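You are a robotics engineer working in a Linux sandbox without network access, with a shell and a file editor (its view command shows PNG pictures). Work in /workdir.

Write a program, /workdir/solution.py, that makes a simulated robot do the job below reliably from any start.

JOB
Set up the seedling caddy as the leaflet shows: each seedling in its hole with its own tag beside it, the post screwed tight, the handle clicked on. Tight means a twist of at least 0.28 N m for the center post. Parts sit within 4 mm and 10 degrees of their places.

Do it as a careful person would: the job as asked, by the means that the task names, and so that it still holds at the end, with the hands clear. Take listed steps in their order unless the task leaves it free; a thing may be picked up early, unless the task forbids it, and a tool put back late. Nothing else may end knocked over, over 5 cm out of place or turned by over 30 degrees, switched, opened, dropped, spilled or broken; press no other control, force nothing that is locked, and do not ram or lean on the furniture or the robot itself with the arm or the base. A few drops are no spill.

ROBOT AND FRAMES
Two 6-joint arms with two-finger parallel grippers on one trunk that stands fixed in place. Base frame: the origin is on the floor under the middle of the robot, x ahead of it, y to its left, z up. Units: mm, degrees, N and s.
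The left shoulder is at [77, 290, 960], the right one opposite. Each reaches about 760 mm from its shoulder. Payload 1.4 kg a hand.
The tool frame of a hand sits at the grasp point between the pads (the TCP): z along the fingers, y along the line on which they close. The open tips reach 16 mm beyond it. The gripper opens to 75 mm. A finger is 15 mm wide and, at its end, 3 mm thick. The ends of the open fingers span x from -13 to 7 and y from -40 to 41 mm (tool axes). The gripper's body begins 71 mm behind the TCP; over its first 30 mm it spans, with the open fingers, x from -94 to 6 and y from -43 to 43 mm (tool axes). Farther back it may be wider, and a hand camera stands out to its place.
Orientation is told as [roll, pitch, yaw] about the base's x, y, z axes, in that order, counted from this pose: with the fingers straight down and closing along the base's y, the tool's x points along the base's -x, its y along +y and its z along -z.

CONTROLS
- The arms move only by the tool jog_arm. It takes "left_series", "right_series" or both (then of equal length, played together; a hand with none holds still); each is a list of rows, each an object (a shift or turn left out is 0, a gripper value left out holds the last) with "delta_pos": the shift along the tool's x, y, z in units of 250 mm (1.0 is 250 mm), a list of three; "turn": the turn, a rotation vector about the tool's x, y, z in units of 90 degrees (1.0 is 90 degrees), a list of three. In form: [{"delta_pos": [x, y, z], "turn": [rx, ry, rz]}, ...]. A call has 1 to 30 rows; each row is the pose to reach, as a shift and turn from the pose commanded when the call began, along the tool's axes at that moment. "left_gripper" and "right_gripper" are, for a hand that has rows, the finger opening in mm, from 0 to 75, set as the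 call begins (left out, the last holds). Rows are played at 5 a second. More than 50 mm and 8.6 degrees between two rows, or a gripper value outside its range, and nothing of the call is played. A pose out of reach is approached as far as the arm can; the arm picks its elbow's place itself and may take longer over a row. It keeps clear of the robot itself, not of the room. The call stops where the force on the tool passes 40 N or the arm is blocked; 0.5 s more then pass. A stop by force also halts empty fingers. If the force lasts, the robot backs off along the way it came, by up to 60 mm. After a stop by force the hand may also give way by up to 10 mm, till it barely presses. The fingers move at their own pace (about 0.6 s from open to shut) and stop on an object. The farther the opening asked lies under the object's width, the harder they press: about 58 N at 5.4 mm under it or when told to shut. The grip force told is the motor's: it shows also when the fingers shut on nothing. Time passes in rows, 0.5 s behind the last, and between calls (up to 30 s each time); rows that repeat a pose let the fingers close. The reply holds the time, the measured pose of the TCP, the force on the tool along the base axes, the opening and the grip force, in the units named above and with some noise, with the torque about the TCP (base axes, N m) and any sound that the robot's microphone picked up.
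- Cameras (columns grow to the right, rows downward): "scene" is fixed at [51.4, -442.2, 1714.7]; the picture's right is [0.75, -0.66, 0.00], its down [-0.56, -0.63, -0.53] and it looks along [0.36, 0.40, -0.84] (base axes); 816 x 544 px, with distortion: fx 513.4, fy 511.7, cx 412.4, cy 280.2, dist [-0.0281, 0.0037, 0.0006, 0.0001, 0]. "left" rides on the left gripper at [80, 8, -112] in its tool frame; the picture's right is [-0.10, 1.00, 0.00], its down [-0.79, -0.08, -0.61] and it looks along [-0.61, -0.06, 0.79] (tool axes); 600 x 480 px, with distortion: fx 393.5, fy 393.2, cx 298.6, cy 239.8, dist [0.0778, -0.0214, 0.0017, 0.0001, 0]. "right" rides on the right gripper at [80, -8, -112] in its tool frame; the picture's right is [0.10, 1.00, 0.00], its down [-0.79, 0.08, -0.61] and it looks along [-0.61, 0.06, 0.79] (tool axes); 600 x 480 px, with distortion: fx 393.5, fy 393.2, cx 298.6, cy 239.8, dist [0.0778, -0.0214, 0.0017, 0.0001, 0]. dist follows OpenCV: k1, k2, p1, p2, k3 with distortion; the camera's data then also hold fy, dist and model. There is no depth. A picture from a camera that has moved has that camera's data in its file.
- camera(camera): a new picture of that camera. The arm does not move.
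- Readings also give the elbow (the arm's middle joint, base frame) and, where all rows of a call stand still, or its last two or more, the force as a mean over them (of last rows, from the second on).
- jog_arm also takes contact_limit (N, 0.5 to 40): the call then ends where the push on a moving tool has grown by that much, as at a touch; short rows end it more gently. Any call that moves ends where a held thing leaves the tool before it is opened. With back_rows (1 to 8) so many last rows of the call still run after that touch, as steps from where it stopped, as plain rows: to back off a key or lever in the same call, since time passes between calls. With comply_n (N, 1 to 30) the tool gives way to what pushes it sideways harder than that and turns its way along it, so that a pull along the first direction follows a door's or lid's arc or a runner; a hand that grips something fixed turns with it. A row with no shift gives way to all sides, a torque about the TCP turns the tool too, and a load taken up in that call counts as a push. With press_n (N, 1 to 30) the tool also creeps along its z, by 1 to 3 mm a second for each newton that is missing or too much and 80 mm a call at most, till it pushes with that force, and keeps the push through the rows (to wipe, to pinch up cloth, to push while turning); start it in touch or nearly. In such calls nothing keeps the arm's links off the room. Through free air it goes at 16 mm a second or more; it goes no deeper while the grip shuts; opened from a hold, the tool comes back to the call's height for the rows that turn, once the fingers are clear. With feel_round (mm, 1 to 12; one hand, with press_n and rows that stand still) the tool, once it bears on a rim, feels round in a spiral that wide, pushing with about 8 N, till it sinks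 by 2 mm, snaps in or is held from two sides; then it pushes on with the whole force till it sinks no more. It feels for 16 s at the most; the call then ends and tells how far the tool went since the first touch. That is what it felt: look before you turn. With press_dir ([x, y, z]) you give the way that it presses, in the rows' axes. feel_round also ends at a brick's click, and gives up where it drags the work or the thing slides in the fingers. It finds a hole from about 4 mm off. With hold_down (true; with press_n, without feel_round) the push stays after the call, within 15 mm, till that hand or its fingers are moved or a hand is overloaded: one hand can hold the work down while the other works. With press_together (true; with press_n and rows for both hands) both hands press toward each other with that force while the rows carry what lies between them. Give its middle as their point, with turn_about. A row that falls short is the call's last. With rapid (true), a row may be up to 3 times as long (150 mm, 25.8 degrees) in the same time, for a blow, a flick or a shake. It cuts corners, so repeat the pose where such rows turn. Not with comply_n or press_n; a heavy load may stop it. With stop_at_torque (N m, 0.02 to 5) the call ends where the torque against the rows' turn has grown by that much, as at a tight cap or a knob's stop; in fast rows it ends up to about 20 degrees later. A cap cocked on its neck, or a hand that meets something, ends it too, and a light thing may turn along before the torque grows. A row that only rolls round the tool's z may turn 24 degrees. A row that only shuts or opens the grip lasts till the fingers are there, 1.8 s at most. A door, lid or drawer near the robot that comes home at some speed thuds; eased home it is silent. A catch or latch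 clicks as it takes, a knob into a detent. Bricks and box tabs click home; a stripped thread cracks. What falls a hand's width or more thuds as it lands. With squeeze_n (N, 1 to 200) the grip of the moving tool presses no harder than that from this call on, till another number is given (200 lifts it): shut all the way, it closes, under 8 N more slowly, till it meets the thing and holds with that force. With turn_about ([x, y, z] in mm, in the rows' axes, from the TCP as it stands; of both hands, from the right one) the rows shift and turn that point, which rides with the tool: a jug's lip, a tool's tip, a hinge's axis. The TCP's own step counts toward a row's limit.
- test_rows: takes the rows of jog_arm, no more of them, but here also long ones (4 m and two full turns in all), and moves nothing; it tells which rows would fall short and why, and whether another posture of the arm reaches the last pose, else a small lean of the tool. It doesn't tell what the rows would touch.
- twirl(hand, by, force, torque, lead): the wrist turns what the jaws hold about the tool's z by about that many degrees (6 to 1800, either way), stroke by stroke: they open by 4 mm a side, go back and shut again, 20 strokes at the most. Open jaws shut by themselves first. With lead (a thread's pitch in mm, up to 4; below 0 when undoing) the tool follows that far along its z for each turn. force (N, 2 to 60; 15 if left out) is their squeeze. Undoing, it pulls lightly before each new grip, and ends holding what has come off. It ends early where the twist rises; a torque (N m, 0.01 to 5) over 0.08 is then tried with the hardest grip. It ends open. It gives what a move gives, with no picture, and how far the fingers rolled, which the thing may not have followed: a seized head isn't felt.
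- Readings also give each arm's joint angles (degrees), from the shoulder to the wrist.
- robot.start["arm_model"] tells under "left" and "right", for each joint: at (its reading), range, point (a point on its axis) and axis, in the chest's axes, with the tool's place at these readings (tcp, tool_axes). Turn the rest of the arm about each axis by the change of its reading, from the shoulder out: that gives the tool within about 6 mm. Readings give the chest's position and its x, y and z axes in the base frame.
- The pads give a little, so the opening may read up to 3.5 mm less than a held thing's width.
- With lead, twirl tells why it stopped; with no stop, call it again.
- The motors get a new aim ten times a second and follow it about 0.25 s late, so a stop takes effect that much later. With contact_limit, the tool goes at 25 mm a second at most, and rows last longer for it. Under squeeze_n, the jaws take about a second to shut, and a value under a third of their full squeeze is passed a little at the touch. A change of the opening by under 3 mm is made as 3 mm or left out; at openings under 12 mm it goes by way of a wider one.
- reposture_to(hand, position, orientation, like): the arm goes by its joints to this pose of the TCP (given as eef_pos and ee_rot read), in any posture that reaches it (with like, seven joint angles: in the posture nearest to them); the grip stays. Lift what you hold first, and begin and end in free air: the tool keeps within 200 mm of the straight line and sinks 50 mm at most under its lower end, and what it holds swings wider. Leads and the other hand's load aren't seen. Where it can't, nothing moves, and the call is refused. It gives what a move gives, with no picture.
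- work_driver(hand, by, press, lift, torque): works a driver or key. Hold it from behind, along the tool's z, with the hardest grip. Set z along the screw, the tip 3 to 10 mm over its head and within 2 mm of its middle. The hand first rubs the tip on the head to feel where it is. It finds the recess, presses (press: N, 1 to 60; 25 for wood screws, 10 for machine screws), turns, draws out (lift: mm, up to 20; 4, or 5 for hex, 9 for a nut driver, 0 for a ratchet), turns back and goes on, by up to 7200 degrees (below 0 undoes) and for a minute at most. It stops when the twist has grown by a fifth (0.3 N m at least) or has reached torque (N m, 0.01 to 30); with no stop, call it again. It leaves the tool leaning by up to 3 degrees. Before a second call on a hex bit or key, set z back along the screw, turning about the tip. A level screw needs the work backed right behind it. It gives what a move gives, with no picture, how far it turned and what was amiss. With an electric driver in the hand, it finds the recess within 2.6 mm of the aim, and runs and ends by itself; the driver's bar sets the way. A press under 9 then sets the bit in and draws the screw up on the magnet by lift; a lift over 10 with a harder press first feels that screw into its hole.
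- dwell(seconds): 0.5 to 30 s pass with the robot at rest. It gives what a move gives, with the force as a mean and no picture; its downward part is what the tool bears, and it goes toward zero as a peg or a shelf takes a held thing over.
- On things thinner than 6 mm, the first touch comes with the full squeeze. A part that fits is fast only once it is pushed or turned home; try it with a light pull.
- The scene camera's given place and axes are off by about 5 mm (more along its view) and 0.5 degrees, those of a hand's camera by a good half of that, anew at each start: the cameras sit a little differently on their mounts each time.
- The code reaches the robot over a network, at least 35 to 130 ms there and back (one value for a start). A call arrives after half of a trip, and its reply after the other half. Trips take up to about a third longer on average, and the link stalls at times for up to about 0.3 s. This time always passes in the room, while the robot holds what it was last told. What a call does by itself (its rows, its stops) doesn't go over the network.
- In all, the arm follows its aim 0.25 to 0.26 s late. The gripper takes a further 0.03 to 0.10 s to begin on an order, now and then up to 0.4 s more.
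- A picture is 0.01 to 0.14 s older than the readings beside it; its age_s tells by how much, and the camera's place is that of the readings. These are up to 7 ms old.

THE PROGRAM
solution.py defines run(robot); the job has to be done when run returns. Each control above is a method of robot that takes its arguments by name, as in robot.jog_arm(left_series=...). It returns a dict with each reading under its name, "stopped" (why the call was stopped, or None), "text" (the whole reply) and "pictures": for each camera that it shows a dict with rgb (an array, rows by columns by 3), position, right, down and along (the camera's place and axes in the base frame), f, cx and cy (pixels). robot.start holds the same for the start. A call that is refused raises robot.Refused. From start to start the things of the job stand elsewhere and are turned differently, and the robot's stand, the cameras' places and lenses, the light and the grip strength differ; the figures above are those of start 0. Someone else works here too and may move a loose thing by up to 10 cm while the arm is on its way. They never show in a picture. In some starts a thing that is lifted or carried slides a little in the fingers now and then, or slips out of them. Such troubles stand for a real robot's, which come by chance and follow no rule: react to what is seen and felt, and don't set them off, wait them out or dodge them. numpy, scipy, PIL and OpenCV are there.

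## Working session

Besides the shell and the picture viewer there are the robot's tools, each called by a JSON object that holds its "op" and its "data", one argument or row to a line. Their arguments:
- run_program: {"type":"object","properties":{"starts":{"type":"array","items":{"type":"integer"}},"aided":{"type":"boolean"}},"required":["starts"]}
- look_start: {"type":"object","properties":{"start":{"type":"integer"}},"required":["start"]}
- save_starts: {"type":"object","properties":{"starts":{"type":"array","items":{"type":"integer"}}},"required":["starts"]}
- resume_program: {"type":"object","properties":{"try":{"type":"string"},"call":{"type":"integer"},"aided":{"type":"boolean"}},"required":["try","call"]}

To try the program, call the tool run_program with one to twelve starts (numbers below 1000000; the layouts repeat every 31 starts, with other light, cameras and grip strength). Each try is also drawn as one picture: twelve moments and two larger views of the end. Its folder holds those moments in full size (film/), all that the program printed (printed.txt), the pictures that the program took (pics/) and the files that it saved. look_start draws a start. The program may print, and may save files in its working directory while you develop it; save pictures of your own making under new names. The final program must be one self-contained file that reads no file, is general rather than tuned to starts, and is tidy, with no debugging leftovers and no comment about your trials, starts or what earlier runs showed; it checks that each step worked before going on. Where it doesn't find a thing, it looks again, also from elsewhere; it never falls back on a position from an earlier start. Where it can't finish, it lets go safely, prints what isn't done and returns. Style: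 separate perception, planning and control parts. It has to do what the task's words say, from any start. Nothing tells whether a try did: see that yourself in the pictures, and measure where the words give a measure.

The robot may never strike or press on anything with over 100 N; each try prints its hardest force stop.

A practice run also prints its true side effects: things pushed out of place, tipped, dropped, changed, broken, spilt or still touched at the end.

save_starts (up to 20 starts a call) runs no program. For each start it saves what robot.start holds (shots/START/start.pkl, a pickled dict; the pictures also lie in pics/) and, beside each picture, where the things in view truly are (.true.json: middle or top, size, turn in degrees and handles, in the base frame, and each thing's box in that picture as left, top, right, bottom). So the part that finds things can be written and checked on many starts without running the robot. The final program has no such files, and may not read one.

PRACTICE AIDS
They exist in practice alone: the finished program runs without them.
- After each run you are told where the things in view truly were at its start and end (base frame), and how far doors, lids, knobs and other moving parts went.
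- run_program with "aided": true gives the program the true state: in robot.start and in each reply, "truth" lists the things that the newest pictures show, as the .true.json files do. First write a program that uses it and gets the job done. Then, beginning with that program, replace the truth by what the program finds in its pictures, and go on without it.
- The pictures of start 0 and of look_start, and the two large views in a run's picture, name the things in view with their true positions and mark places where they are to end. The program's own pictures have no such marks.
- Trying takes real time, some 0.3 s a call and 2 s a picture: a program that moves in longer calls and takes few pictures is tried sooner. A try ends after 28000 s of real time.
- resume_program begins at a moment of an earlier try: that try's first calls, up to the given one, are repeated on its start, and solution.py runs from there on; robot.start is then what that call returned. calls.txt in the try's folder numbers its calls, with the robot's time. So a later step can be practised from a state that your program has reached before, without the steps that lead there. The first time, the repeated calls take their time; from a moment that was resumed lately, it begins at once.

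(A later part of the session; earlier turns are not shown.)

```bash
cd /workdir; cat > tab2.py <<'E'
import json,pickle,glob,sys
import numpy as np
for s in range(40):
    d=pickle.load(open(f'shots/{s}/start.pkl','rb'))
    T={}
    for c in ['scene','left','right']:
        for t in json.load(open(f'shots/{s}/pics/000_{c}.true.json'))['things']:
            T[(t['name'],tuple(t['centre']))]=t
    p=d['pictures']['scene']
    b=[t for t in T.values() if t['name']=='caddy board']
    bc=np.array(b[0]['centre']) if b else np.zeros(3)
    o='%d cam%s f%d board%s %s|'%(s,np.round(p['position']).astype(int).tolist(),p['f'],bc.astype(int).tolist(),b[0]['yaw'] if b else None)
    for k in sorted(T):
        t=T[k]
        c=np.array(t['centre'])-[bc[0],bc[1],0]
        if 'tag' in t['name']:
            if t['tilt'] or t['yaw']!=-90 or (c[0],c[1]) not in [(x,y) for x in(-85,-135) for y in (-190,-275,-360)]: o+=' TAG%s %s %s'%(c,t['yaw'],t['tilt'])
            continue
        if t['name']=='caddy board': continue
        nm=t['name'][:3] if 'seed' in t['name'] else t['name'].split()[-1]
        o+=' %s(%d,%d,%d%s%s)'%(nm,*c,'' if 'seed' in t['name'] else ' y%d'%t['yaw'],' T%d'%t['tilt'] if t['tilt'] else '')
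    print(o)
E
python3 tab2.py
```

```text
0 cam[51, -442, 1715] f513 board[494, 80, 754] -90.0| handle(-151,295,761 y-35 T104) post(-186,211,757 y135 T99) col(10,-276,794) col(105,-191,794) plate(29,343,764 y-77) koh(3,-196,794) koh(102,-426,794) mus(26,-394,795) mus(105,-275,795)
1 cam[-122, 1060, 1649] f718 board[494, 80, 754] -90.0| handle(-118,264,761 y-178 T104) post(-138,192,762 y-4 T87) col(33,-296,794) col(105,-190,794) plate(100,349,764 y-15) koh(-21,-198,794) koh(83,-502,764 T80) mus(-21,-387,795) mus(105,-275,795)
2 cam[42, -427, 1701] f523 board[544, 80, 754] -90.0| handle(-195,362,751 y91 T104) post(-114,224,762 y-77 T87) col(-34,-268,794) col(105,-191,794) plate(20,304,764 y-90) koh(25,-173,794) koh(128,-394,794) mus(24,-375,795) mus(129,-286,795)
3 cam[168, 240, 1833] f571 board[444, 30, 754] -90.0| handle(-188,279,755 y-78 T128) post(-149,180,762 y-71 T87) col(10,-276,794) col(137,-202,794) plate(22,324,764 y-170) koh(-34,-202,794) koh(105,-360,794) mus(32,-360,795) mus(105,-275,795)
4 cam[100, 778, 1514] f563 board[394, 80, 754] -90.0| handle(-139,377,761 y141 T104) post(-117,274,762 y149 T87) col(-26,-280,794) col(105,-191,794) plate(94,339,764 y6) koh(-12,-185,794) koh(138,-415,794) mus(25,-370,795) mus(105,-275,795)
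5 cam[129, -485, 1714] f622 board[494, 130, 754] -90.0| handle(-169,320,761 y140 T104) post(-163,248,759 y154 T90) col(-17,-277,794) col(105,-190,794) plate(89,369,763 y92 T3) koh(3,-169,794) koh(87,-497,763 T80) mus(-25,-396,795) mus(108,-305,795)
6 cam[-53, 872, 1436] f564 board[394, 180, 754] -90.0| handle(-140,390,761 y-37 T104) post(-137,261,762 y114 T87) col(-19,-309,794) col(104,-174,794) plate(48,330,764 y176) tray(20,0,780 y-90) koh(10,-190,794) koh(112,-390,794) mus(-20,-395,795) mus(103,-258,795)
7 cam[216, 241, 1842] f550 board[544, -20, 754] -90.0| handle(-140,384,761 y94 T104) post(-184,216,757 y-104 T97) col(10,-276,794) col(116,-193,794) plate(13,309,764 y-83) koh(10,-190,794) koh(73,-502,764 T80) mus(57,-352,795) mus(135,-319,795)
8 cam[93, -496, 1742] f718 board[444, 80, 754] -90.0| handle(-106,414,761 y-153 T104) post(-127,255,762 y137 T87) col(10,-275,794) col(105,-190,794) plate(50,285,764 y-90) koh(-40,-203,794) koh(95,-499,764 T80) mus(-2,-369,795) mus(105,-275,795)
9 cam[88, 23, 2195] f718 board[494, 80, 754] -90.0| handle(-139,352,761 y-136 T104) post(-188,280,752 y162 T87) col(35,-261,794) col(105,-191,794) plate(50,285,764 y-90) koh(25,-171,794) koh(105,-426,794) mus(21,-340,795) mus(119,-279,795)
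10 cam[81, 886, 1472] f594 board[0, 0, 0] None| handle(240,376,761 y-62 T104) post(269,290,803 y-90) col(360,-195,794) col(499,-111,794) TAG[ 309. -280.  778.] -90.0 0 TAG[ 309. -110.  778.] -90.0 0 plate(456,464,761 y-180 T4) tray(414,80,780 y-90) koh(359,-100,794) koh(509,-299,794) TAG[ 259. -280.  778.] -90.0 0 TAG[ 259. -195.  778.] -90.0 0 mus(381,-278,795) mus(499,-195,795) TAG[ 259. -110.  778.] -90.0 0 TAG[ 309. -195.  778.] -90.0 0
11 cam[20, -760, 1802] f718 board[444, 80, 754] -90.0| handle(-150,356,761 y-18 T104) post(-174,230,759 y-127 T80) col(10,-276,794) col(105,-191,794) plate(50,285,764 y-90) koh(-27,-178,794) koh(105,-360,794) mus(14,-398,795) mus(105,-275,795)
12 cam[-499, -1024, 1947] f718 board[544, 30, 754] -90.0| handle(-156,371,761 y-4 T104) post(-132,232,762 y-177 T86) col(10,-276,794) col(105,-191,794) plate(50,285,764 y-90) tray(20,0,780 y-90) koh(-24,-201,794) koh(121,-394,794) mus(16,-395,795) mus(102,-294,795)
13 cam[-267, -1084, 2176] f718 board[444, 30, 754] -90.0| handle(-98,291,761 y-118 T104) post(-127,185,762 y-179 T86) col(36,-296,794) col(105,-191,794) plate(51,357,764 y91) koh(30,-207,794) koh(74,-495,764 T80) mus(-28,-373,795) mus(123,-311,795)
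14 cam[131, 742, 1602] f588 board[444, 180, 754] -90.0| handle(-189,330,755 y64 T79) post(-171,190,760 y167 T99) col(10,-276,794) col(105,-191,794) plate(52,266,764 y94) koh(-21,-172,794) koh(130,-349,794) mus(9,-344,795) mus(105,-275,795)
15 cam[63, 870, 1403] f611 board[444, 130, 754] -90.0| handle(-169,340,761 y51 T104) post(-115,173,762 y16 T87) col(-36,-271,794) col(105,-191,794) plate(50,285,764 y-90) koh(18,-167,794) koh(112,-408,794) mus(10,-360,795) mus(105,-275,795)
16 cam[-200, 771, 2310] f718 board[444, -20, 754] -90.0| handle(-115,367,761 y-154 T104) post(-139,237,762 y163 T86) col(10,-276,794) col(105,-191,794) plate(50,285,764 y-90) koh(-16,-179,794) koh(127,-402,794) mus(39,-361,795) mus(105,-275,795)
17 cam[210, 783, 1399] f539 board[494, 30, 754] -90.0| handle(-135,385,761 y19 T104) post(-140,226,762 y-107 T87) col(-20,-275,794) col(136,-190,794) plate(50,285,764 y-90) tray(20,0,780 y-90) koh(10,-190,794) koh(137,-382,794) mus(29,-379,795) mus(105,-275,795)
18 cam[207, -508, 1692] f644 board[494, 180, 754] -90.0| post(-125,192,762 y-21 T87) col(-26,-274,794) col(101,-167,794) plate(50,285,764 y-90) tray(20,0,780 y-90) koh(-23,-170,794) koh(134,-388,794) mus(15,-380,795) mus(109,-311,795)
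19 cam[236, -514, 1711] f566 board[494, 80, 754] -90.0| handle(-195,342,751 y91 T104) post(-149,242,762 y-38 T86) col(10,-275,794) col(122,-194,794) plate(54,354,764 y-9) koh(39,-176,794) koh(105,-360,794) mus(10,-360,795) mus(105,-275,795)
20 cam[-66, 1061, 1628] f718 board[494, 80, 754] -90.0| handle(-116,412,761 y-96 T104) post(-113,239,762 y-152 T87) col(26,-276,794) col(127,-185,794) plate(50,285,764 y-90) koh(38,-173,794) koh(120,-377,794) mus(10,-360,795) mus(105,-275,795)
21 cam[83, 237, 1815] f594 board[394, 30, 754] -90.0| handle(-164,310,761 y95 T104) col(-41,-289,794) col(105,-191,794) plate(50,285,764 y-90) tray(20,0,780 y-90) koh(10,-190,794) koh(121,-378,794) mus(39,-390,795) mus(105,-275,795)
22 cam[-145, -954, 2247] f718 board[494, -20, 754] -90.0| handle(-104,322,761 y109 T104) post(-115,180,762 y138 T87) col(46,-276,794) col(105,-191,794) plate(46,321,764 y95) koh(-23,-176,794) koh(125,-401,794) mus(27,-395,795) mus(130,-307,795)
23 cam[-53, 757, 1428] f642 board[494, 130, 754] -90.0| handle(-135,292,761 y-2 T104) post(-151,171,761 y-179 T84) col(-7,-278,794) col(116,-167,794) plate(51,301,764 y-95) koh(-20,-173,794) koh(105,-360,794) mus(10,-360,795) mus(105,-275,795)
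24 cam[-770, -1407, 2162] f718 board[544, 80, 754] -90.0| handle(-177,366,760 y52 T97) post(-146,221,762 y-128 T86) col(-13,-285,794) col(105,-191,794) plate(50,285,764 y-90) koh(-40,-172,794) koh(118,-499,764 T80) mus(-22,-398,795) mus(123,-302,795)
25 cam[-674, -1424, 2188] f718 board[494, 130, 754] -90.0| handle(-188,349,755 y-104 T128) post(-182,248,758 y172 T99) col(6,-288,794) col(105,-190,794) plate(50,285,764 y-90) tray(20,0,780 y-90) koh(-30,-172,794) koh(136,-414,794) mus(-41,-373,795)
26 cam[-335, -1108, 1984] f718 board[444, 180, 754] -90.0| handle(-96,346,761 y-125 T104) post(-125,242,762 y-18 T87) col(28,-269,794) col(121,-175,794) plate(86,373,762 y-1 T3) koh(-5,-171,794) koh(111,-480,764 T80) mus(-38,-351,795) mus(105,-275,795)
27 cam[30, -1079, 1662] f718 board[494, 30, 754] -90.0| handle(-131,357,761 y176 T104) post(-174,236,759 y-177 T99) col(10,-276,794) col(105,-191,794) plate(50,285,764 y-90) koh(29,-206,794) koh(80,-474,764 T80) mus(20,-395,795) mus(123,-292,795)
28 cam[237, -874, 1447] f699 board[444, 30, 754] -90.0| handle(-145,274,761 y96 T104) post(-164,182,759 y-174 T90) col(10,-276,794) col(105,-191,794) plate(50,285,764 y-90) koh(25,-190,794) koh(112,-495,764 T80) mus(-3,-393,795) mus(105,-275,795)
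29 cam[112, -481, 1686] f478 board[494, 180, 754] -90.0| handle(-148,361,761 y-78 T104) post(-185,236,757 y166 T98) col(-21,-312,794) col(105,-190,794) plate(49,343,764 y-173) koh(27,-162,794) koh(114,-396,794) mus(3,-393,795) mus(105,-275,795)
30 cam[-32, -727, 1946] f718 board[444, 80, 754] -90.0| handle(-174,286,761 y83 T102) post(-129,193,762 y14 T87) col(-22,-267,794) col(105,-191,794) plate(50,285,764 y-90) koh(27,-169,794) koh(61,-483,763 T80) mus(-37,-386,795) mus(105,-275,795)
31 cam[-234, -816, 1721] f718 board[494, 80, 754] -90.0| handle(-151,295,761 y-35 T104) post(-186,211,757 y135 T99) col(10,-276,794) col(105,-191,794) plate(29,343,764 y-77) koh(3,-196,794) koh(102,-426,794) mus(26,-394,795) mus(105,-275,795)
32 cam[-180, -1359, 1808] f718 board[494, 80, 754] -90.0| handle(-118,264,761 y-178 T104) post(-138,192,762 y-4 T87) col(33,-296,794) col(105,-191,794) plate(100,349,764 y-15) koh(-21,-199,794) koh(83,-502,764 T80) mus(-21,-387,795) mus(105,-275,795)
33 cam[137, 396, 2160] f718 board[544, 80, 754] -90.0| handle(-195,362,751 y91 T104) post(-114,224,762 y-77 T87) col(-34,-268,794) col(105,-191,794) plate(20,304,764 y-90) koh(25,-173,794) koh(128,-394,794) mus(24,-375,795) mus(129,-286,795)
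34 cam[72, -152, 1833] f609 board[444, 30, 754] -90.0| handle(-188,279,755 y-78 T128) post(-149,180,762 y-71 T87) col(10,-276,794) col(137,-202,794) plate(22,324,764 y-170) koh(-34,-202,794) koh(105,-360,794) mus(32,-360,795) mus(105,-275,795)
35 cam[28, -824, 1853] f718 board[394, 80, 754] -90.0| handle(-139,377,761 y141 T104) col(-26,-279,794) col(105,-190,794) plate(94,339,764 y6) tray(20,0,780 y-90) koh(-12,-185,794) koh(138,-415,794) mus(25,-370,795) mus(105,-275,795)
36 cam[-326, -961, 1399] f718 board[494, 130, 754] -90.0| handle(-169,319,761 y140 T104) post(-163,248,759 y154 T90) col(-17,-277,794) col(105,-191,794) plate(89,369,763 y92 T3) koh(3,-169,794) koh(87,-497,763 T80) mus(-25,-396,795) mus(108,-305,795)
37 cam[157, 944, 1429] f554 board[0, 0, 0] None| handle(254,570,761 y-37 T104) post(257,441,762 y114 T87) col(375,-129,794) col(498,6,794) TAG[ 309. -180.  778.] -90.0 0 TAG[309. -10. 778.] -90.0 0 plate(442,510,764 y176) tray(414,180,780 y-90) koh(404,-10,794) koh(506,-210,794) TAG[ 259. -180.  778.] -90.0 0 TAG[259. -95. 778.] -90.0 0 mus(374,-215,795) mus(497,-78,795) TAG[259. -10. 778.] -90.0 0 TAG[309. -95. 778.] -90.0 0
38 cam[-361, -914, 2221] f718 board[544, -20, 754] -90.0| handle(-140,384,761 y94 T104) post(-184,216,757 y-104 T97) col(10,-276,794) col(116,-193,794) plate(13,309,764 y-83) koh(10,-190,794) koh(73,-502,764 T80) mus(57,-352,795) mus(135,-319,795)
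39 cam[148, 192, 1902] f718 board[444, 80, 754] -90.0| handle(-106,414,761 y-153 T104) post(-126,255,762 y137 T87) col(10,-276,794) col(105,-191,794) plate(50,285,764 y-90) koh(-40,-204,794) koh(95,-499,764 T80) mus(-2,-369,795) mus(105,-275,795)
```

```bash
cd /workdir; mkdir -p v; python3 -c "
from PIL import Image
ims=[Image.open(f'shots/{s}/pics/000_scene.png').convert('RGB') for s in range(2,8)]
W,H=816,544
m=Image.new('RGB',(W*2,H*3))
for i,im in enumerate(ims): m.paste(im,((i%2)*W,(i//2)*H))
m.save('v/m.png')
im=Image.open('shots/0/pics/000_scene.png').crop((420,40,630,270)).resize((1050,1150),Image.LANCZOS); im.save('v/l.png')
"
```

```text
(no output)
```

View /workdir/v/m.png

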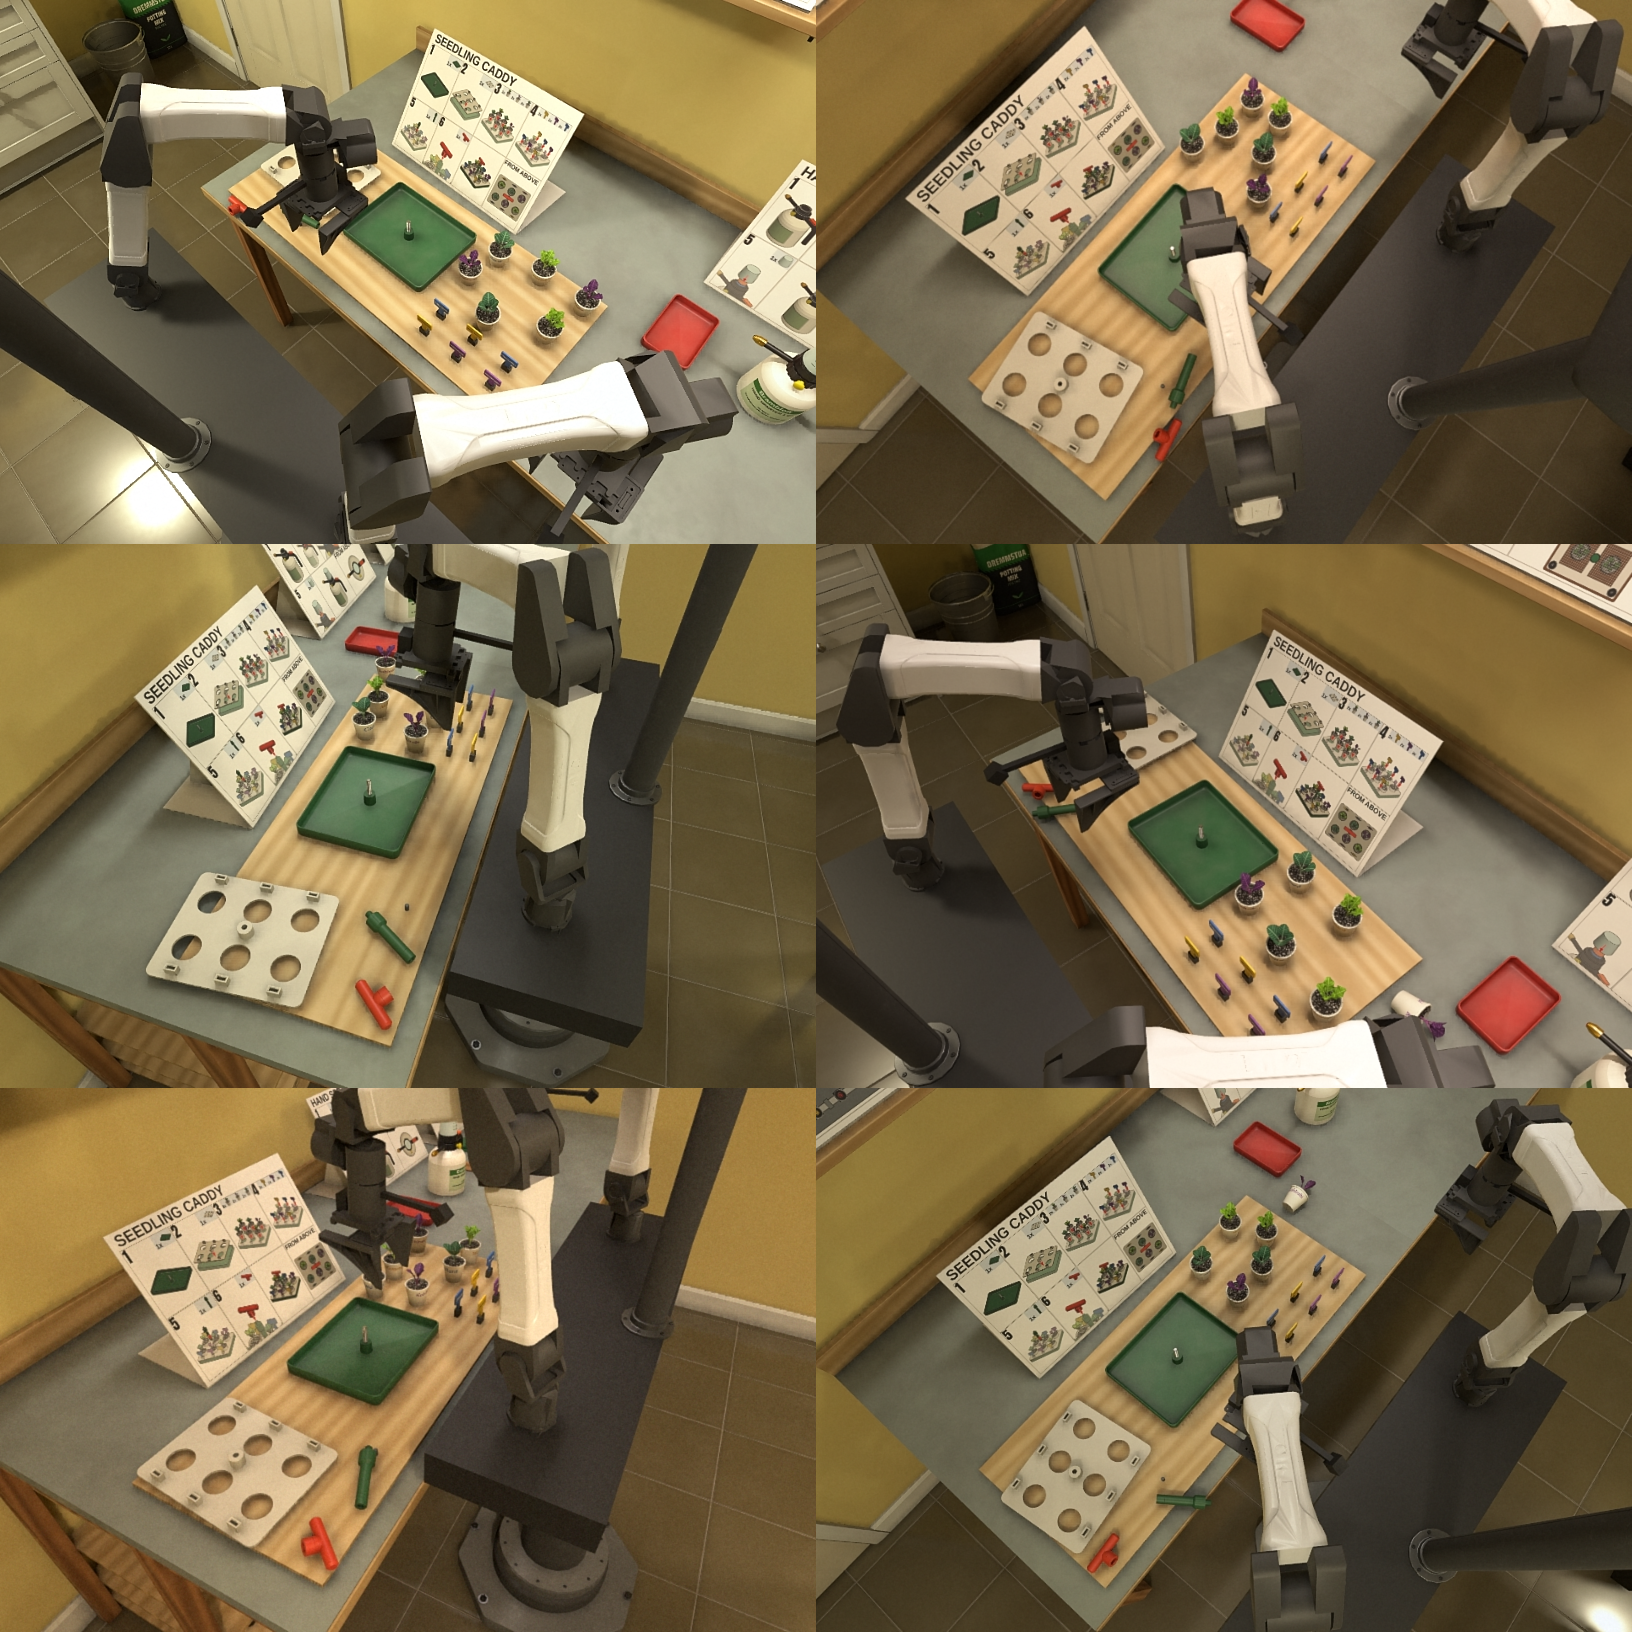

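View /workdir/v/l.png

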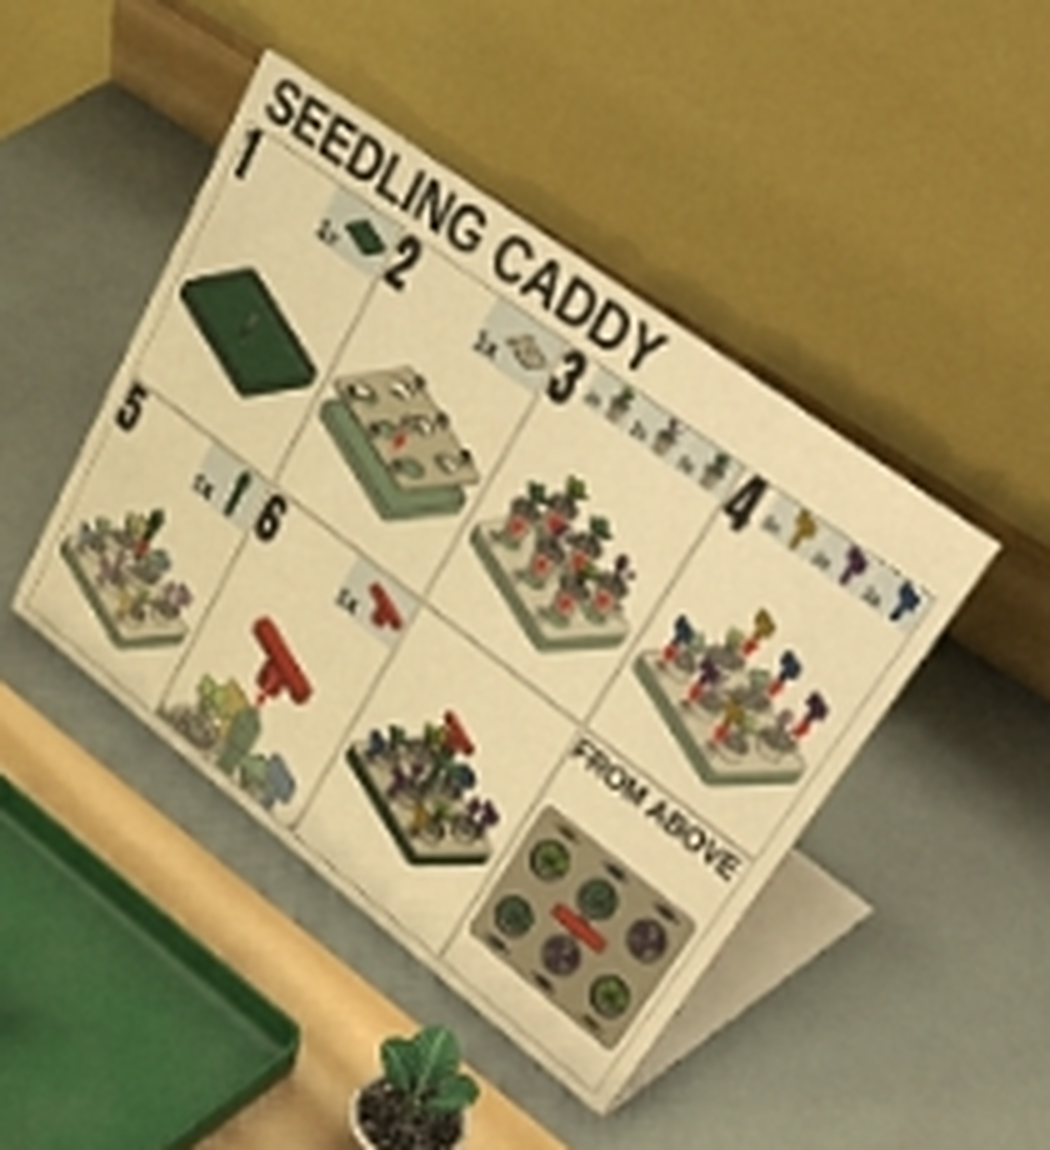

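```bash
cd /workdir; cat > solution.py <<'E'
import numpy as np, time, pickle, sys, os
from scipy.spatial.transform import Rotation as Ro
R0=np.diag([-1.,1,-1])
def rot(e): return Ro.from_euler('xyz',e,degrees=True).as_matrix()@R0
def run(robot):
    print(dir(robot)); print(os.getcwd(), sys.version)
    s=robot.start
    print(s.keys()); print(s.get('truth'))
    r=robot.jog_arm(left_series=[{'delta_pos':[0,0,-0.1],'turn':[0,0,0]},{'delta_pos':[0,0,-0.2],'turn':[0,0,0]}])
    print(r.keys(), r['pictures'].keys()); print(r['text'])
    r=robot.dwell(seconds=1); print(r.keys(), r['text'])
    r=robot.camera(camera='left'); print(r.keys(), r['text'])
    r=robot.test_rows(left_series=[{'delta_pos':[-4,0,0],'turn':[0,0,0]}]); print(r.keys(), r['text'])
    r=robot.test_rows(left_series=[{'delta_pos':[-0.4,0,0],'turn':[0,1,0]}]); print(r.keys(), r['text'])
    r=robot.reposture_to(hand='left',position=[400,350,950],orientation=[0,0,0]); print(r.keys(), r['text'])
    r=robot.camera(camera='left'); print(r['truth'])
    r=robot.jog_arm(left_series=[{'delta_pos':[0,0,0]}],left_gripper=0)
    print(r['text'])
    r=robot.jog_arm(left_series=[{'delta_pos':[0,0,0]}]*3,left_gripper=30)
    print(r['text'])
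    r=robot.camera(camera='scene')
E
```

```text
(no output)
```

{"op": "run_program", "data": {
  "starts": [0],
  "aided": true
}}

```text
start 0: the program ran to its end; ended at 7 s after 10 calls; force stops 0; side effects: none; picture: runs/004_start0/film.png
truly, at the start (base frame, mm): cup plate middle [523.0, 423.0, 764.0], turned -77.0 degrees; collard seedling middle [599.0, -111.0, 794.0], turned -100.0 degrees; collard tag middle [409.0, -280.0, 778.0], turned -90.0 degrees; kohlrabi seedling middle [497.0, -116.0, 794.0], turned -176.0 degrees; kohlrabi tag middle [359.0, -280.0, 778.0], turned -90.0 degrees; mustard seedling middle [599.0, -195.0, 795.0], turned -88.0 degrees; mustard tag middle [359.0, -110.0, 778.0], turned -90.0 degrees; mustard seedling middle [520.0, -314.0, 795.0], turned 35.0 degrees; mustard tag middle [409.0, -195.0, 778.0], turned -90.0 degrees; collard seedling middle [504.0, -196.0, 794.0], turned -88.0 degrees; collard tag middle [409.0, -110.0, 778.0], turned -90.0 degrees; kohlrabi seedling middle [596.0, -346.0, 794.0], turned -92.0 degrees; kohlrabi tag middle [359.0, -195.0, 778.0], turned -90.0 degrees; center post middle [308.0, 291.0, 757.0], turned 135.0 degrees; carry handle middle [343.0, 375.0, 761.0], turned -35.0 degrees; caddy board middle [494.0, 80.0, 754.0], turned -90.0 degrees
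truly, at the end (base frame, mm): cup plate middle [523.0, 423.0, 764.0], turned -77.0 degrees; collard seedling middle [599.0, -111.0, 794.0], turned -100.0 degrees; collard tag middle [409.0, -280.0, 778.0], turned -90.0 degrees; kohlrabi seedling middle [497.0, -116.0, 794.0], turned -176.0 degrees; kohlrabi tag middle [359.0, -280.0, 778.0], turned -90.0 degrees; mustard seedling middle [599.0, -195.0, 795.0], turned -88.0 degrees; mustard tag middle [359.0, -110.0, 778.0], turned -90.0 degrees; mustard seedling middle [520.0, -314.0, 795.0], turned 35.0 degrees; mustard tag middle [409.0, -195.0, 778.0], turned -90.0 degrees; collard seedling middle [504.0, -196.0, 794.0], turned -88.0 degrees; collard tag middle [409.0, -110.0, 778.0], turned -90.0 degrees; kohlrabi seedling middle [596.0, -346.0, 794.0], turned -92.0 degrees; kohlrabi tag middle [359.0, -195.0, 778.0], turned -90.0 degrees; center post middle [308.0, 291.0, 757.0], turned 135.0 degrees; carry handle middle [343.0, 375.0, 761.0], turned -35.0 degrees; green drip tray middle [514.0, 80.0, 780.0], turned -90.0 degrees
name': 'collard tag', 'centre': [409.0, -110.0, 778.0], 'size': [38.0, 3.0, 56.0], 'yaw': -90.0, 'tilt': 0, 'foot_top_z': [750.0, 806.0]}, {'name': 'kohlrabi seedling', 'centre': [596.0, -346.0, 794.0], 'size': [51.0, 50.0, 87.0], 'yaw': -92.0, 'tilt': 0, 'foot_top_z': [750.0, 837.0]}, {'name': 'kohlrabi tag', 'centre': [359.0, -195.0, 778.0], 'size': [38.0, 3.0, 56.0], 'yaw': -90.0, 'tilt': 0, 'foot_top_z': [750.0, 806.0]}, {'name': 'center post', 'centre': [308.0, 291.0, 757.0], 'size': [27.0, 27.0, 106.0], 'yaw': 135.0, 'tilt': 99, 'foot_top_z': [733.0, 781.0]}, {'name': 'carry handle', 'centre': [343.0, 375.0, 761.0], 'size': [80.0, 24.0, 37.0], 'yaw': -35.0, 'tilt': 104, 'foot_top_z':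 [745.0, 777.0]}, {'name': 'green drip tray', 'centre': [514.0, 80.0, 780.0], 'size': [244.0, 196.0, 60.0], 'yaw': -90.0, 'tilt': 0, 'foot_top_z': [750.0, 810.0]}]
clock: 5.4
left_eef_pos: [400.0, 350.0, 954.0]
left_ee_rot: [0.1, -0.5, 0.3]
left_contact_force: [-1.4, -0.1, -0.1]
left_mean force: [-1.16, -0.15, 0.56]
left_torque: [-0.02, -0.02, 0.04]
left_grip_width: 0.0
left_finger_force: 43.8
left_joint angles: [-7.5, 25.4, 0.0, 79.2, 74.9, 90.0, -7.1]
left_elbow: [191.8, 317.0, 1199.2]
right_eef_pos: [258.6, -472.7, 1027.2]
right_ee_rot: [-0.4, 0.1, 0.0]
right_contact_force: [-0.7, 0.5, 0.7]
right_mean force: [0.1, 0.06, -0.03]
right_torque: [-0.02, 0.01, -0.02]
right_grip_width: 74.9
right_finger_force: 0.1
right_joint angles: [-35.2, 6.2, 0.0, 87.3, 86.3, 90.4, -35.2]
right_elbow: [99.9, -328.0, 1221.9]
left joints allow a turn about the tool's z of: [110.0, -130.0]
chest position: [-0.1, -0.1, 960.0]
chest axes: [[1.0, 0.0, 0.0], [0.0, 1.0, 0.0], [0.0, 0.0, 1.0]]
clock: 6.8
left_eef_pos: [400.0, 350.0, 953.7]
left_ee_rot: [0.0, -0.4, 0.3]
left_contact_force: [-2.4, -0.1, -1.0]
left_mean force: [-2.07, -0.27, -0.18]
left_torque: [-0.06, -0.01, 0.08]
left_grip_width: 30.1
left_finger_force: 0.0
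left_joint angles: [-7.5, 25.4, 0.0, 79.2, 74.9, 90.0, -7.1]
left_elbow: [192.0, 317.0, 1198.1]
right_eef_pos: [258.6, -472.7, 1027.2]
right_ee_rot: [-0.4, 0.1, 0.0]
right_contact_force: [0.2, 1.2, 0.7]
right_mean force: [-0.03, 0.09, -0.07]
right_torque: [0.01, -0.01, 0.0]
right_grip_width: 74.9
right_finger_force: 0.0
right_joint angles: [-35.2, 6.2, 0.0, 87.3, 86.3, 90.4, -35.2]
right_elbow: [99.9, -328.0, 1221.9]
left joints allow a turn about the tool's z of: [110.0, -130.0]
chest position: [-0.1, -0.1, 960.0]
chest axes: [[1.0, 0.0, 0.0], [0.0, 1.0, 0.0], [0.0, 0.0, 1.0]]
```

```bash
cd /workdir; ls -R runs/004_start0; cat runs/004_start0/calls.txt; cut -c1-900 runs/004_start0/printed.txt | head -130
```

```text
runs/004_start0:
calls.txt
film
film.png
pics
printed.txt
solution.py

runs/004_start0/film:
00_0s.png
01_0s.png
02_5s.png
03_5s.png
04_5s.png
05_5s.png
06_7s.png
07_7s.png
08_7s.png
09_7s.png
10_7s.png
11_7s.png

runs/004_start0/pics:
000_left.json
000_left.png
000_right.json
000_right.png
000_scene.json
000_scene.png
003_left.json
003_left.png
007_left.json
007_left.png
011_scene.json
011_scene.png
1 1.0 s jog_arm
2 2.6 s dwell
3 2.7 s camera
4 2.8 s test_rows
5 2.9 s test_rows
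6 4.1 s reposture_to
7 4.2 s camera
8 5.4 s jog_arm
9 6.8 s jog_arm
10 6.9 s camera
['Refused', '__class__', '__copy__', '__deepcopy__', '__delattr__', '__dict__', '__dir__', '__doc__', '__eq__', '__firstlineno__', '__format__', '__ge__', '__getattr__', '__getattribute__', '__getstate__', '__gt__', '__hash__', '__init__', '__init_subclass__', '__le__', '__lt__', '__module__', '__ne__', '__new__', '__reduce__', '__reduce_ex__', '__repr__', '__setattr__', '__sizeof__', '__static_attributes__', '__str__', '__subclasshook__', '__weakref__', '_answer', '_n', 'start']
/workdir/runs/004_start0 3.13.15 (main, Aug  5 2026, 12:25:43) [GCC 15.3.0]
dict_keys(['stopped', 'text', 'clock', 'left_eef_pos', 'left_ee_rot', 'left_contact_force', 'left_torque', 'left_grip_width', 'left_finger_force', 'left_joint angles', 'left_elbow', 'right_eef_pos', 'right_ee_rot', 'right_contact_force', 'right_torque', 'right_grip_width', 'right_finger_force', 'right_joint angles', 'right_elbow', 'chest position', 'chest axes', 'truth', 'pictures', 'arm_model'])
[{'name': 'cup plate', 'centre': [523.0, 423.0, 764.0], 'size': [244.0, 196.0, 29.0], 'yaw': -77.0, 'tilt': 0, 'foot_top_z': [750.0, 779.0]}, {'name': 'collard seedling', 'centre': [599.0, -111.0, 794.0], 'size': [51.0, 50.0, 88.0], 'yaw': -100.0, 'tilt': 0, 'foot_top_z': [750.0, 838.0]}, {'name': 'collard tag', 'centre': [409.0, -280.0, 778.0], 'size': [38.0, 3.0, 56.0], 'yaw': -90.0, 'tilt': 0, 'foot_top_z': [750.0, 806.0]}, {'name': 'kohlrabi seedling', 'centre': [497.0, -116.0, 794.0], 'size': [51.0, 50.0, 87.0], 'yaw': -176.0, 'tilt': 0, 'foot_top_z': [750.0, 837.0]}, {'name': 'kohlrabi tag', 'centre': [359.0, -280.0, 778.0], 'size': [38.0, 3.0, 56.0], 'yaw': -90.0, 'tilt': 0, 'foot_top_z': [750.0, 806.0]}, {'name': 'mustard seedling', 'centre':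 [599.0, -195.0, 795.0], 'size': [51.0, 50.0, 89.0], 'yaw': -88.0, 'tilt': 0, 'foot_top_z': [750.0, 839.0]}, {'name': 'mustard tag', 'centre
dict_keys(['stopped', 'text', 'clock', 'left_eef_pos', 'left_ee_rot', 'left_contact_force', 'left_torque', 'left_grip_width', 'left_finger_force', 'left_joint angles', 'left_elbow', 'right_eef_pos', 'right_ee_rot', 'right_contact_force', 'right_torque', 'right_grip_width', 'right_finger_force', 'right_joint angles', 'right_elbow', "left joints allow a turn about the tool's z of", 'chest position', 'chest axes', 'truth', 'pictures']) dict_keys([])
clock: 1.0
left_eef_pos: [301.8, 133.3, 1017.4]
left_ee_rot: [-0.1, 1.1, -0.4]
left_contact_force: [-4.7, 3.0, -3.2]
left_torque: [-0.06, -0.1, 0.03]
left_grip_width: 74.9
left_finger_force: 0.0
left_joint angles: [29.9, 14.5, 0.0, 79.9, 86.5, 89.3, 29.6]
left_elbow: [134.1, 256.9, 1216.0]
right_eef_pos: [258.6, -472.7, 1027.2]
right_ee_rot: [-0.4, 0.1, 0.0]
right_contact_force: [-0.3, 0.3, -0.1]
right_torque: [0.0, 0.04, 0.02]
right_grip_width: 74.9
right_finger_force: 0.1
right_joint angles: [-35.2, 6.2, 0.0, 87.3, 86.3, 90.4, -35.2]
right_elbow: [99.9, -328.0, 1221.9]
left joints allow a turn about the tool's z of: [150.0, -90.0]
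chest position: [-0.1, -0.1, 960.0]
chest axes: [[1.0, 0.0, 0.0], [0.0, 1.0, 0.0], [0.0, 0.0, 1.0]]
dict_keys(['stopped', 'text', 'clock', 'left_eef_pos', 'left_ee_rot', 'left_contact_force', 'left_mean force', 'left_torque', 'left_grip_width', 'left_finger_force', 'left_joint angles', 'left_elbow', 'right_eef_pos', 'right_ee_rot', 'right_contact_force', 'right_mean force', 'right_torque', 'right_grip_width', 'right_finger_force', 'right_joint angles', 'right_elbow', 'chest position', 'chest axes', 'truth', 'pictures']) clock: 2.6
left_eef_pos: [302.1, 132.9, 1017.5]
left_ee_rot: [-0.2, 1.0, -0.4]
left_contact_force: [-3.0, 2.1, -2.4]
left_mean force: [-2.83, 1.71, -2.02]
left_torque: [-0.03, -0.08, -0.03]
left_grip_width: 74.9
left_finger_force: 0.1
left_joint angles: [30.0, 14.4, 0.0, 79.9, 86.4, 89.3, 29.6]
left_elbow: [134.1, 256.9, 1216.0]
right_eef_pos: [258.6, -472.7, 1027.2]
right_ee_rot: [-0.4, 0.1, 0.0]
right_contact_force: [0.7, 0.1, 0.3]
right_mean force: [0.02, -0.07, -0.19]
right_torque: [-0.01, 0.02, 0.0]
right_grip_width: 74.9
right_finger_force: 0.2
right_joint angles: [-35.2, 6.2, 0.0, 87.3, 86.3, 90.4, -35.2]
right_elbow: [99.9, -328.0, 1221.9]
chest position: [-0.1, -0.1, 960.0]
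chest axes: [[1.0, 0.0, 0.0], [0.0, 1.0, 0.0], [0.0, 0.0, 1.0]]
dict_keys(['stopped', 'text', 'taken', 'truth', 'pictures']) taken
dict_keys(['stopped', 'text', 'left hand would fall short', 'truth', 'pictures']) left hand would fall short: row 1 (row 1: joint 4 at its end (1 is at the shoulder); short by 980.0 mm and 0.0 degrees; no clear posture reaches the last pose from here)
dict_keys(['stopped', 'text', 'left hand would fall short', 'truth', 'pictures']) left hand would fall short: row 1 (row 1: joint 4 at its end (1 is at the shoulder); short by 99.0 mm and 89.0 degrees; no clear posture reaches the last pose from here)
dict_keys(['stopped', 'text', 'clock', 'left_eef_pos', 'left_ee_rot', 'left_contact_force', 'left_torque', 'left_grip_width', 'left_finger_force', 'left_joint angles', 'left_elbow', 'right_eef_pos', 'right_ee_rot', 'right_contact_force', 'right_torque', 'right_grip_width', 'right_finger_force', 'right_joint angles', 'right_elbow', 'chest position', 'chest axes', 'truth', 'pictures']) clock: 4.1
left_eef_pos: [400.7, 349.6, 956.0]
left_ee_rot: [0.0, -0.8, 0.3]
left_contact_force: [-2.5, -0.6, 0.2]
left_torque: [0.0, 0.05, 0.09]
left_grip_width: 74.9
left_finger_force: 0.0
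left_joint angles: [-7.4, 25.2, 0.0, 79.0, 75.0, 89.9, -7.1]
left_elbow: [190.7, 317.0, 1198.8]
right_eef_pos: [258.7, -472.5, 1027.2]
right_ee_rot: [-0.4, 0.1, 0.0]
right_contact_force: [-0.4, 0.4, 0.0]
right_torque: [-0.02, 0.0, 0.03]
right_grip_width: 74.9
right_finger_force: 0.1
right_joint angles: [-35.2, 6.2, 0.0, 87.3, 86.3, 90.4, -35.2]
right_elbow: [99.9, -328.0, 1221.9]
chest position: [-0.1, 0.0, 960.0]
chest axes: [[1.0, 0.0001, 0.0], [-0.0001, 1.0, 0.0], [0.0, 0.0, 1.0]]
[{'name': 'cup plate', 'centre': [523.0, 423.0, 764.0], 'size': [244.0, 196.0, 29.0], 'yaw': -77.0, 'tilt': 0, 'foot_top_z': [750.0, 779.0]}, {'name': 'collard seedling', 'centre': [599.0, -111.0, 794.0], 'size': [51.0, 50.0, 88.0], 'yaw': -100.0, 'tilt': 0, 'foot_top_z': [750.0, 838.0]}, {'name': 'collard tag', 'centre': [409.0, -280.0, 778.0], 'size': [38.0, 3.0, 56.0], 'yaw': -90.0, 'tilt': 0, 'foot_top_z': [750.0, 806.0]}, {'name': 'kohlrabi seedling', 'centre': [497.0, -116.0, 794.0], 'size': [51.0, 50.0, 87.0], 'yaw': -176.0, 'tilt': 0, 'foot_top_z': [750.0, 837.0]}, {'name': 'kohlrabi tag', 'centre': [359.0, -280.0, 778.0], 'size': [38.0, 3.0, 56.0], 'yaw': -90.0, 'tilt': 0, 'foot_top_z': [750.0, 806.0]}, {'name': 'mustard seedling', 'centre': [599.0, -195.0, 795.0], 'size': [51.0, 50.0, 89.0], 'yaw': -88.0, 'tilt': 0, 'foot_top_z': [750.0, 839.0]}, {'name': 'mustard tag', 'centre
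clock: 5.4
left_eef_pos: [400.0, 350.0, 954.0]
left_ee_rot: [0.1, -0.5, 0.3]
left_contact_force: [-1.4, -0.1, -0.1]
left_mean force: [-1.16, -0.15, 0.56]
left_torque: [-0.02, -0.02, 0.04]
left_grip_width: 0.0
left_finger_force: 43.8
left_joint angles: [-7.5, 25.4, 0.0, 79.2, 74.9, 90.0, -7.1]
left_elbow: [191.8, 317.0, 1199.2]
right_eef_pos: [258.6, -472.7, 1027.2]
right_ee_rot: [-0.4, 0.1, 0.0]
right_contact_force: [-0.7, 0.5, 0.7]
right_mean force: [0.1, 0.06, -0.03]
right_torque: [-0.02, 0.01, -0.02]
right_grip_width: 74.9
right_finger_force: 0.1
right_joint angles: [-35.2, 6.2, 0.0, 87.3, 86.3, 90.4, -35.2]
right_elbow: [99.9, -328.0, 1221.9]
left joints allow a turn about the tool's z of: [110.0, -130.0]
chest position: [-0.1, -0.1, 960.0]
chest axes: [[1.0, 0.0, 0.0], [0.0, 1.0, 0.0], [0.0, 0.0, 1.0]]
clock: 6.8
left_eef_pos: [400.0, 350.0, 953.7]
left_ee_rot: [0.0, -0.4, 0.3]
left_contact_force: [-2.4, -0.1, -1.0]
left_mean force: [-2.07, -0.27, -0.18]
left_torque: [-0.06, -0.01, 0.08]
left_grip_width: 30.1
left_finger_force: 0.0
left_joint angles: [-7.5, 25.4, 0.0, 79.2, 74.9, 90.0, -7.1]
left_elbow: [192.0, 317.0, 1198.1]
right_eef_pos: [258.6, -472.7, 1027.2]
right_ee_rot: [-0.4, 0.1, 0.0]
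right_contact_force: [0.2, 1.2, 0.7]
right_mean force: [-0.03, 0.09, -0.07]
right_torque: [0.01, -0.01, 0.0]
right_grip_width: 74.9
right_finger_force: 0.0
right_joint angles: [-35.2, 6.2, 0.0, 87.3, 86.3, 90.4, -35.2]
right_elbow: [99.9, -328.0, 1221.9]
left joints allow a turn about the tool's z of: [110.0, -130.0]
chest position: [-0.1, -0.1, 960.0]
chest axes: [[1.0, 0.0, 0.0], [0.0, 1.0, 0.0], [0.0, 0.0, 1.0]]
```

View /workdir/runs/004_start0/film.png

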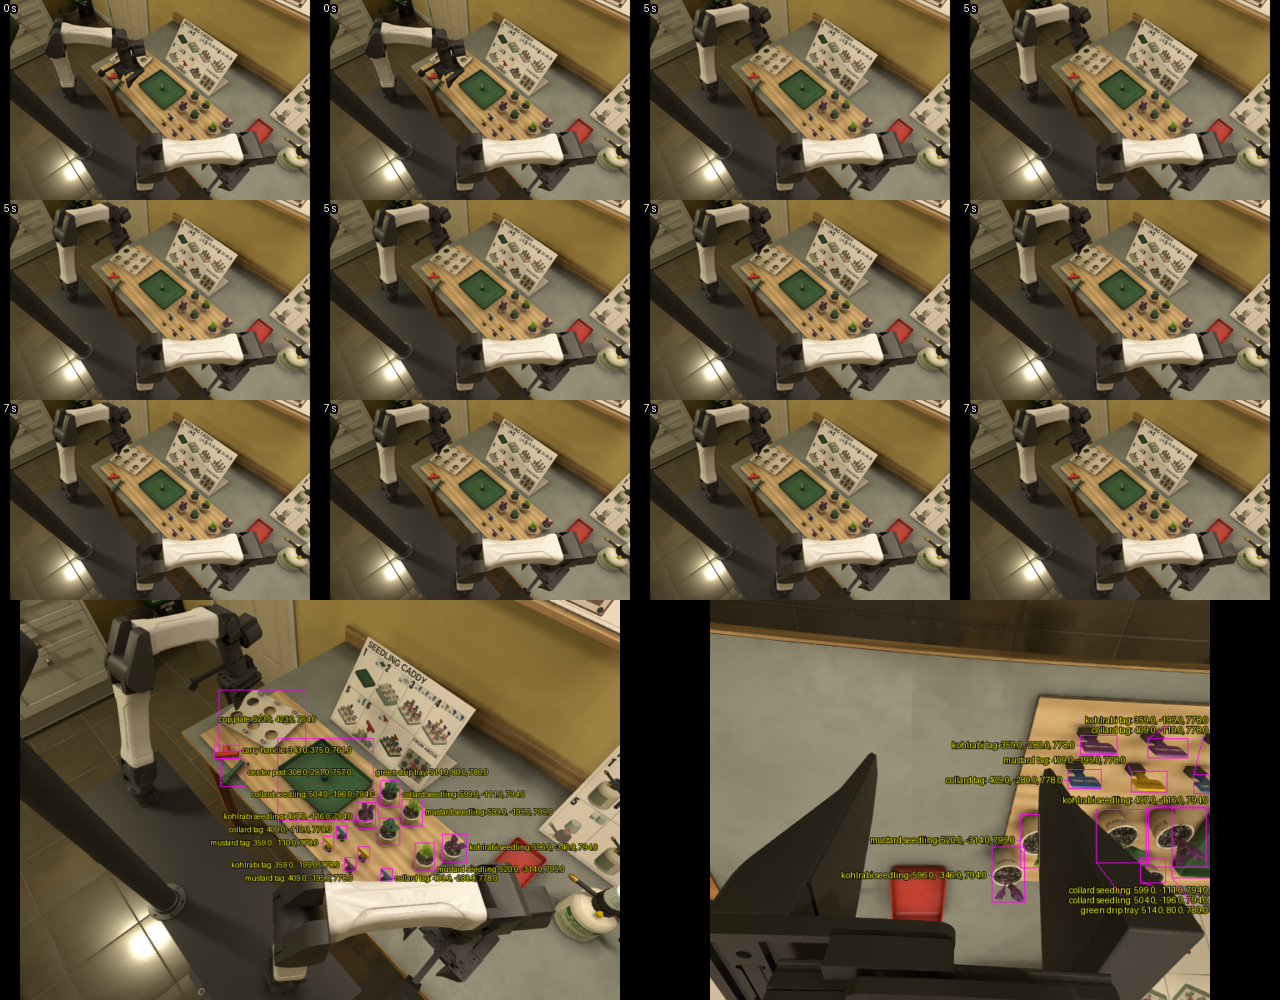

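```bash
cd /workdir; mkdir -p dev; cat > dev/kin0.py <<'E'
import numpy as np, pickle
from scipy.spatial.transform import Rotation as Ro
np.set_printoptions(precision=3,suppress=True,linewidth=150)
def zero_model(m,q0):
    idx=[0,1,3,4,5,6]
    P=np.array(m['point'])[idx];A=np.array(m['axis'])[idx];at=np.array(m['at'])[idx]
    A=A/np.linalg.norm(A,axis=1)[:,None]
    T=np.eye(4);out=[]
    for i in range(6):
        p=T[:3,:3]@P[i]+T[:3,3];a=T[:3,:3]@A[i];out.append((p,a))
        R=Ro.from_rotvec(A[i]*np.radians(q0[i]-at[i])).as_matrix()
        E=np.eye(4);E[:3,:3]=R;E[:3,3]=P[i]-R@P[i];T=T@E
    tcp=T[:3,:3]@np.array(m['tcp'])+T[:3,3]
    ax=T[:3,:3]@np.array(m['tool_axes']).T
    return out,tcp,ax
for s in [0,1,7]:
    d=pickle.load(open(f'shots/{s}/start.pkl','rb'))
    for h in ['left','right']:
        o,t,a=zero_model(d['arm_model'][h],[0,0,90,90,90,0])
        print(s,h,d['chest position']);
        for p,x in o: print('  ',p,x)
        print('  ',t,a.ravel())
E
python3 dev/kin0.py
```

```text
0 left [-0.1, -0.1, 960.0]
   [ 60.  300.  -40.9] [ 0.  0. -1.]
   [ 79.982 299.979   0.   ] [-0.  1.  0.]
   [ 79.984 300.013 264.055] [-0.  1.  0.]
   [324.946 299.999 324.065] [-0.  1.  0.]
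   [364.482 299.961 250.082] [1. 0. 0.]
   [325.012 299.993 214.734] [-0. -0.  1.]
   [281.054 300.02   83.727] [-1.  0.  0.  0.  1.  0. -0.  0. -1.]
0 right [-0.1, -0.1, 960.0]
   [  60.  -300.   -40.9] [0. 0. 1.]
   [  79.948 -299.984    0.   ] [-0.  1.  0.]
   [  80.029 -299.979  263.973] [-0.  1.  0.]
   [ 325.009 -299.935  323.997] [-0.  1.  0.]
   [ 364.523 -300.019  249.979] [-1. -0.  0.]
   [ 324.998 -299.939  214.696] [-0. -0. -1.]
   [ 280.949 -299.975   83.708] [-1.  0. -0.  0.  1. -0.  0. -0. -1.]
1 left [0.1, -0.1, 960.0]
   [ 60.  300.  -40.9] [ 0.  0. -1.]
   [ 80.032 300.015   0.   ] [0. 1. 0.]
   [ 79.994 300.004 263.965] [0. 1. 0.]
   [324.987 299.968 323.958] [ 0.  1. -0.]
   [364.533 299.941 250.006] [ 1. -0.  0.]
   [324.991 299.984 214.647] [-0. -0.  1.]
   [280.999 300.     83.668] [-1.  0.  0.  0.  1.  0. -0.  0. -1.]
1 right [0.1, -0.1, 960.0]
   [  60.  -300.   -40.9] [0. 0. 1.]
   [  80.006 -300.003    0.   ] [-0.  1.  0.]
   [  79.954 -300.011  263.968] [-0.  1. -0.]
   [ 324.931 -299.973  323.968] [-0.  1. -0.]
   [ 364.484 -300.011  249.997] [-1. -0.  0.]
   [ 324.951 -300.006  214.659] [-0.  0. -1.]
   [ 280.929 -300.001   83.703] [-1. -0. -0. -0.  1.  0.  0.  0. -1.]
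7 left [-0.0, 0.1, 960.1]
   [ 60.  300.  -40.9] [ 0.  0. -1.]
   [ 79.945 299.966   0.   ] [0. 1. 0.]
   [ 79.956 299.967 263.974] [0. 1. 0.]
   [325.058 299.95  324.022] [0. 1. 0.]
   [364.527 299.961 250.027] [ 1. -0.  0.]
   [324.97  299.955 214.714] [-0. -0.  1.]
   [281.03  300.003  83.748] [-1.  0.  0.  0.  1.  0. -0.  0. -1.]
7 right [-0.0, 0.1, 960.1]
   [  60.  -300.   -40.9] [0. 0. 1.]
   [  79.941 -299.967    0.   ] [0. 1. 0.]
   [  80.021 -299.928  263.997] [0. 1. 0.]
   [ 324.998 -299.99   324.006] [0. 1. 0.]
   [ 364.52  -300.063  249.981] [-1.  0.  0.]
   [ 325.04  -300.032  214.698] [-0.  0. -1.]
   [ 280.955 -300.023   83.651] [-1.  0. -0.  0.  1.  0.  0.  0. -1.]
```

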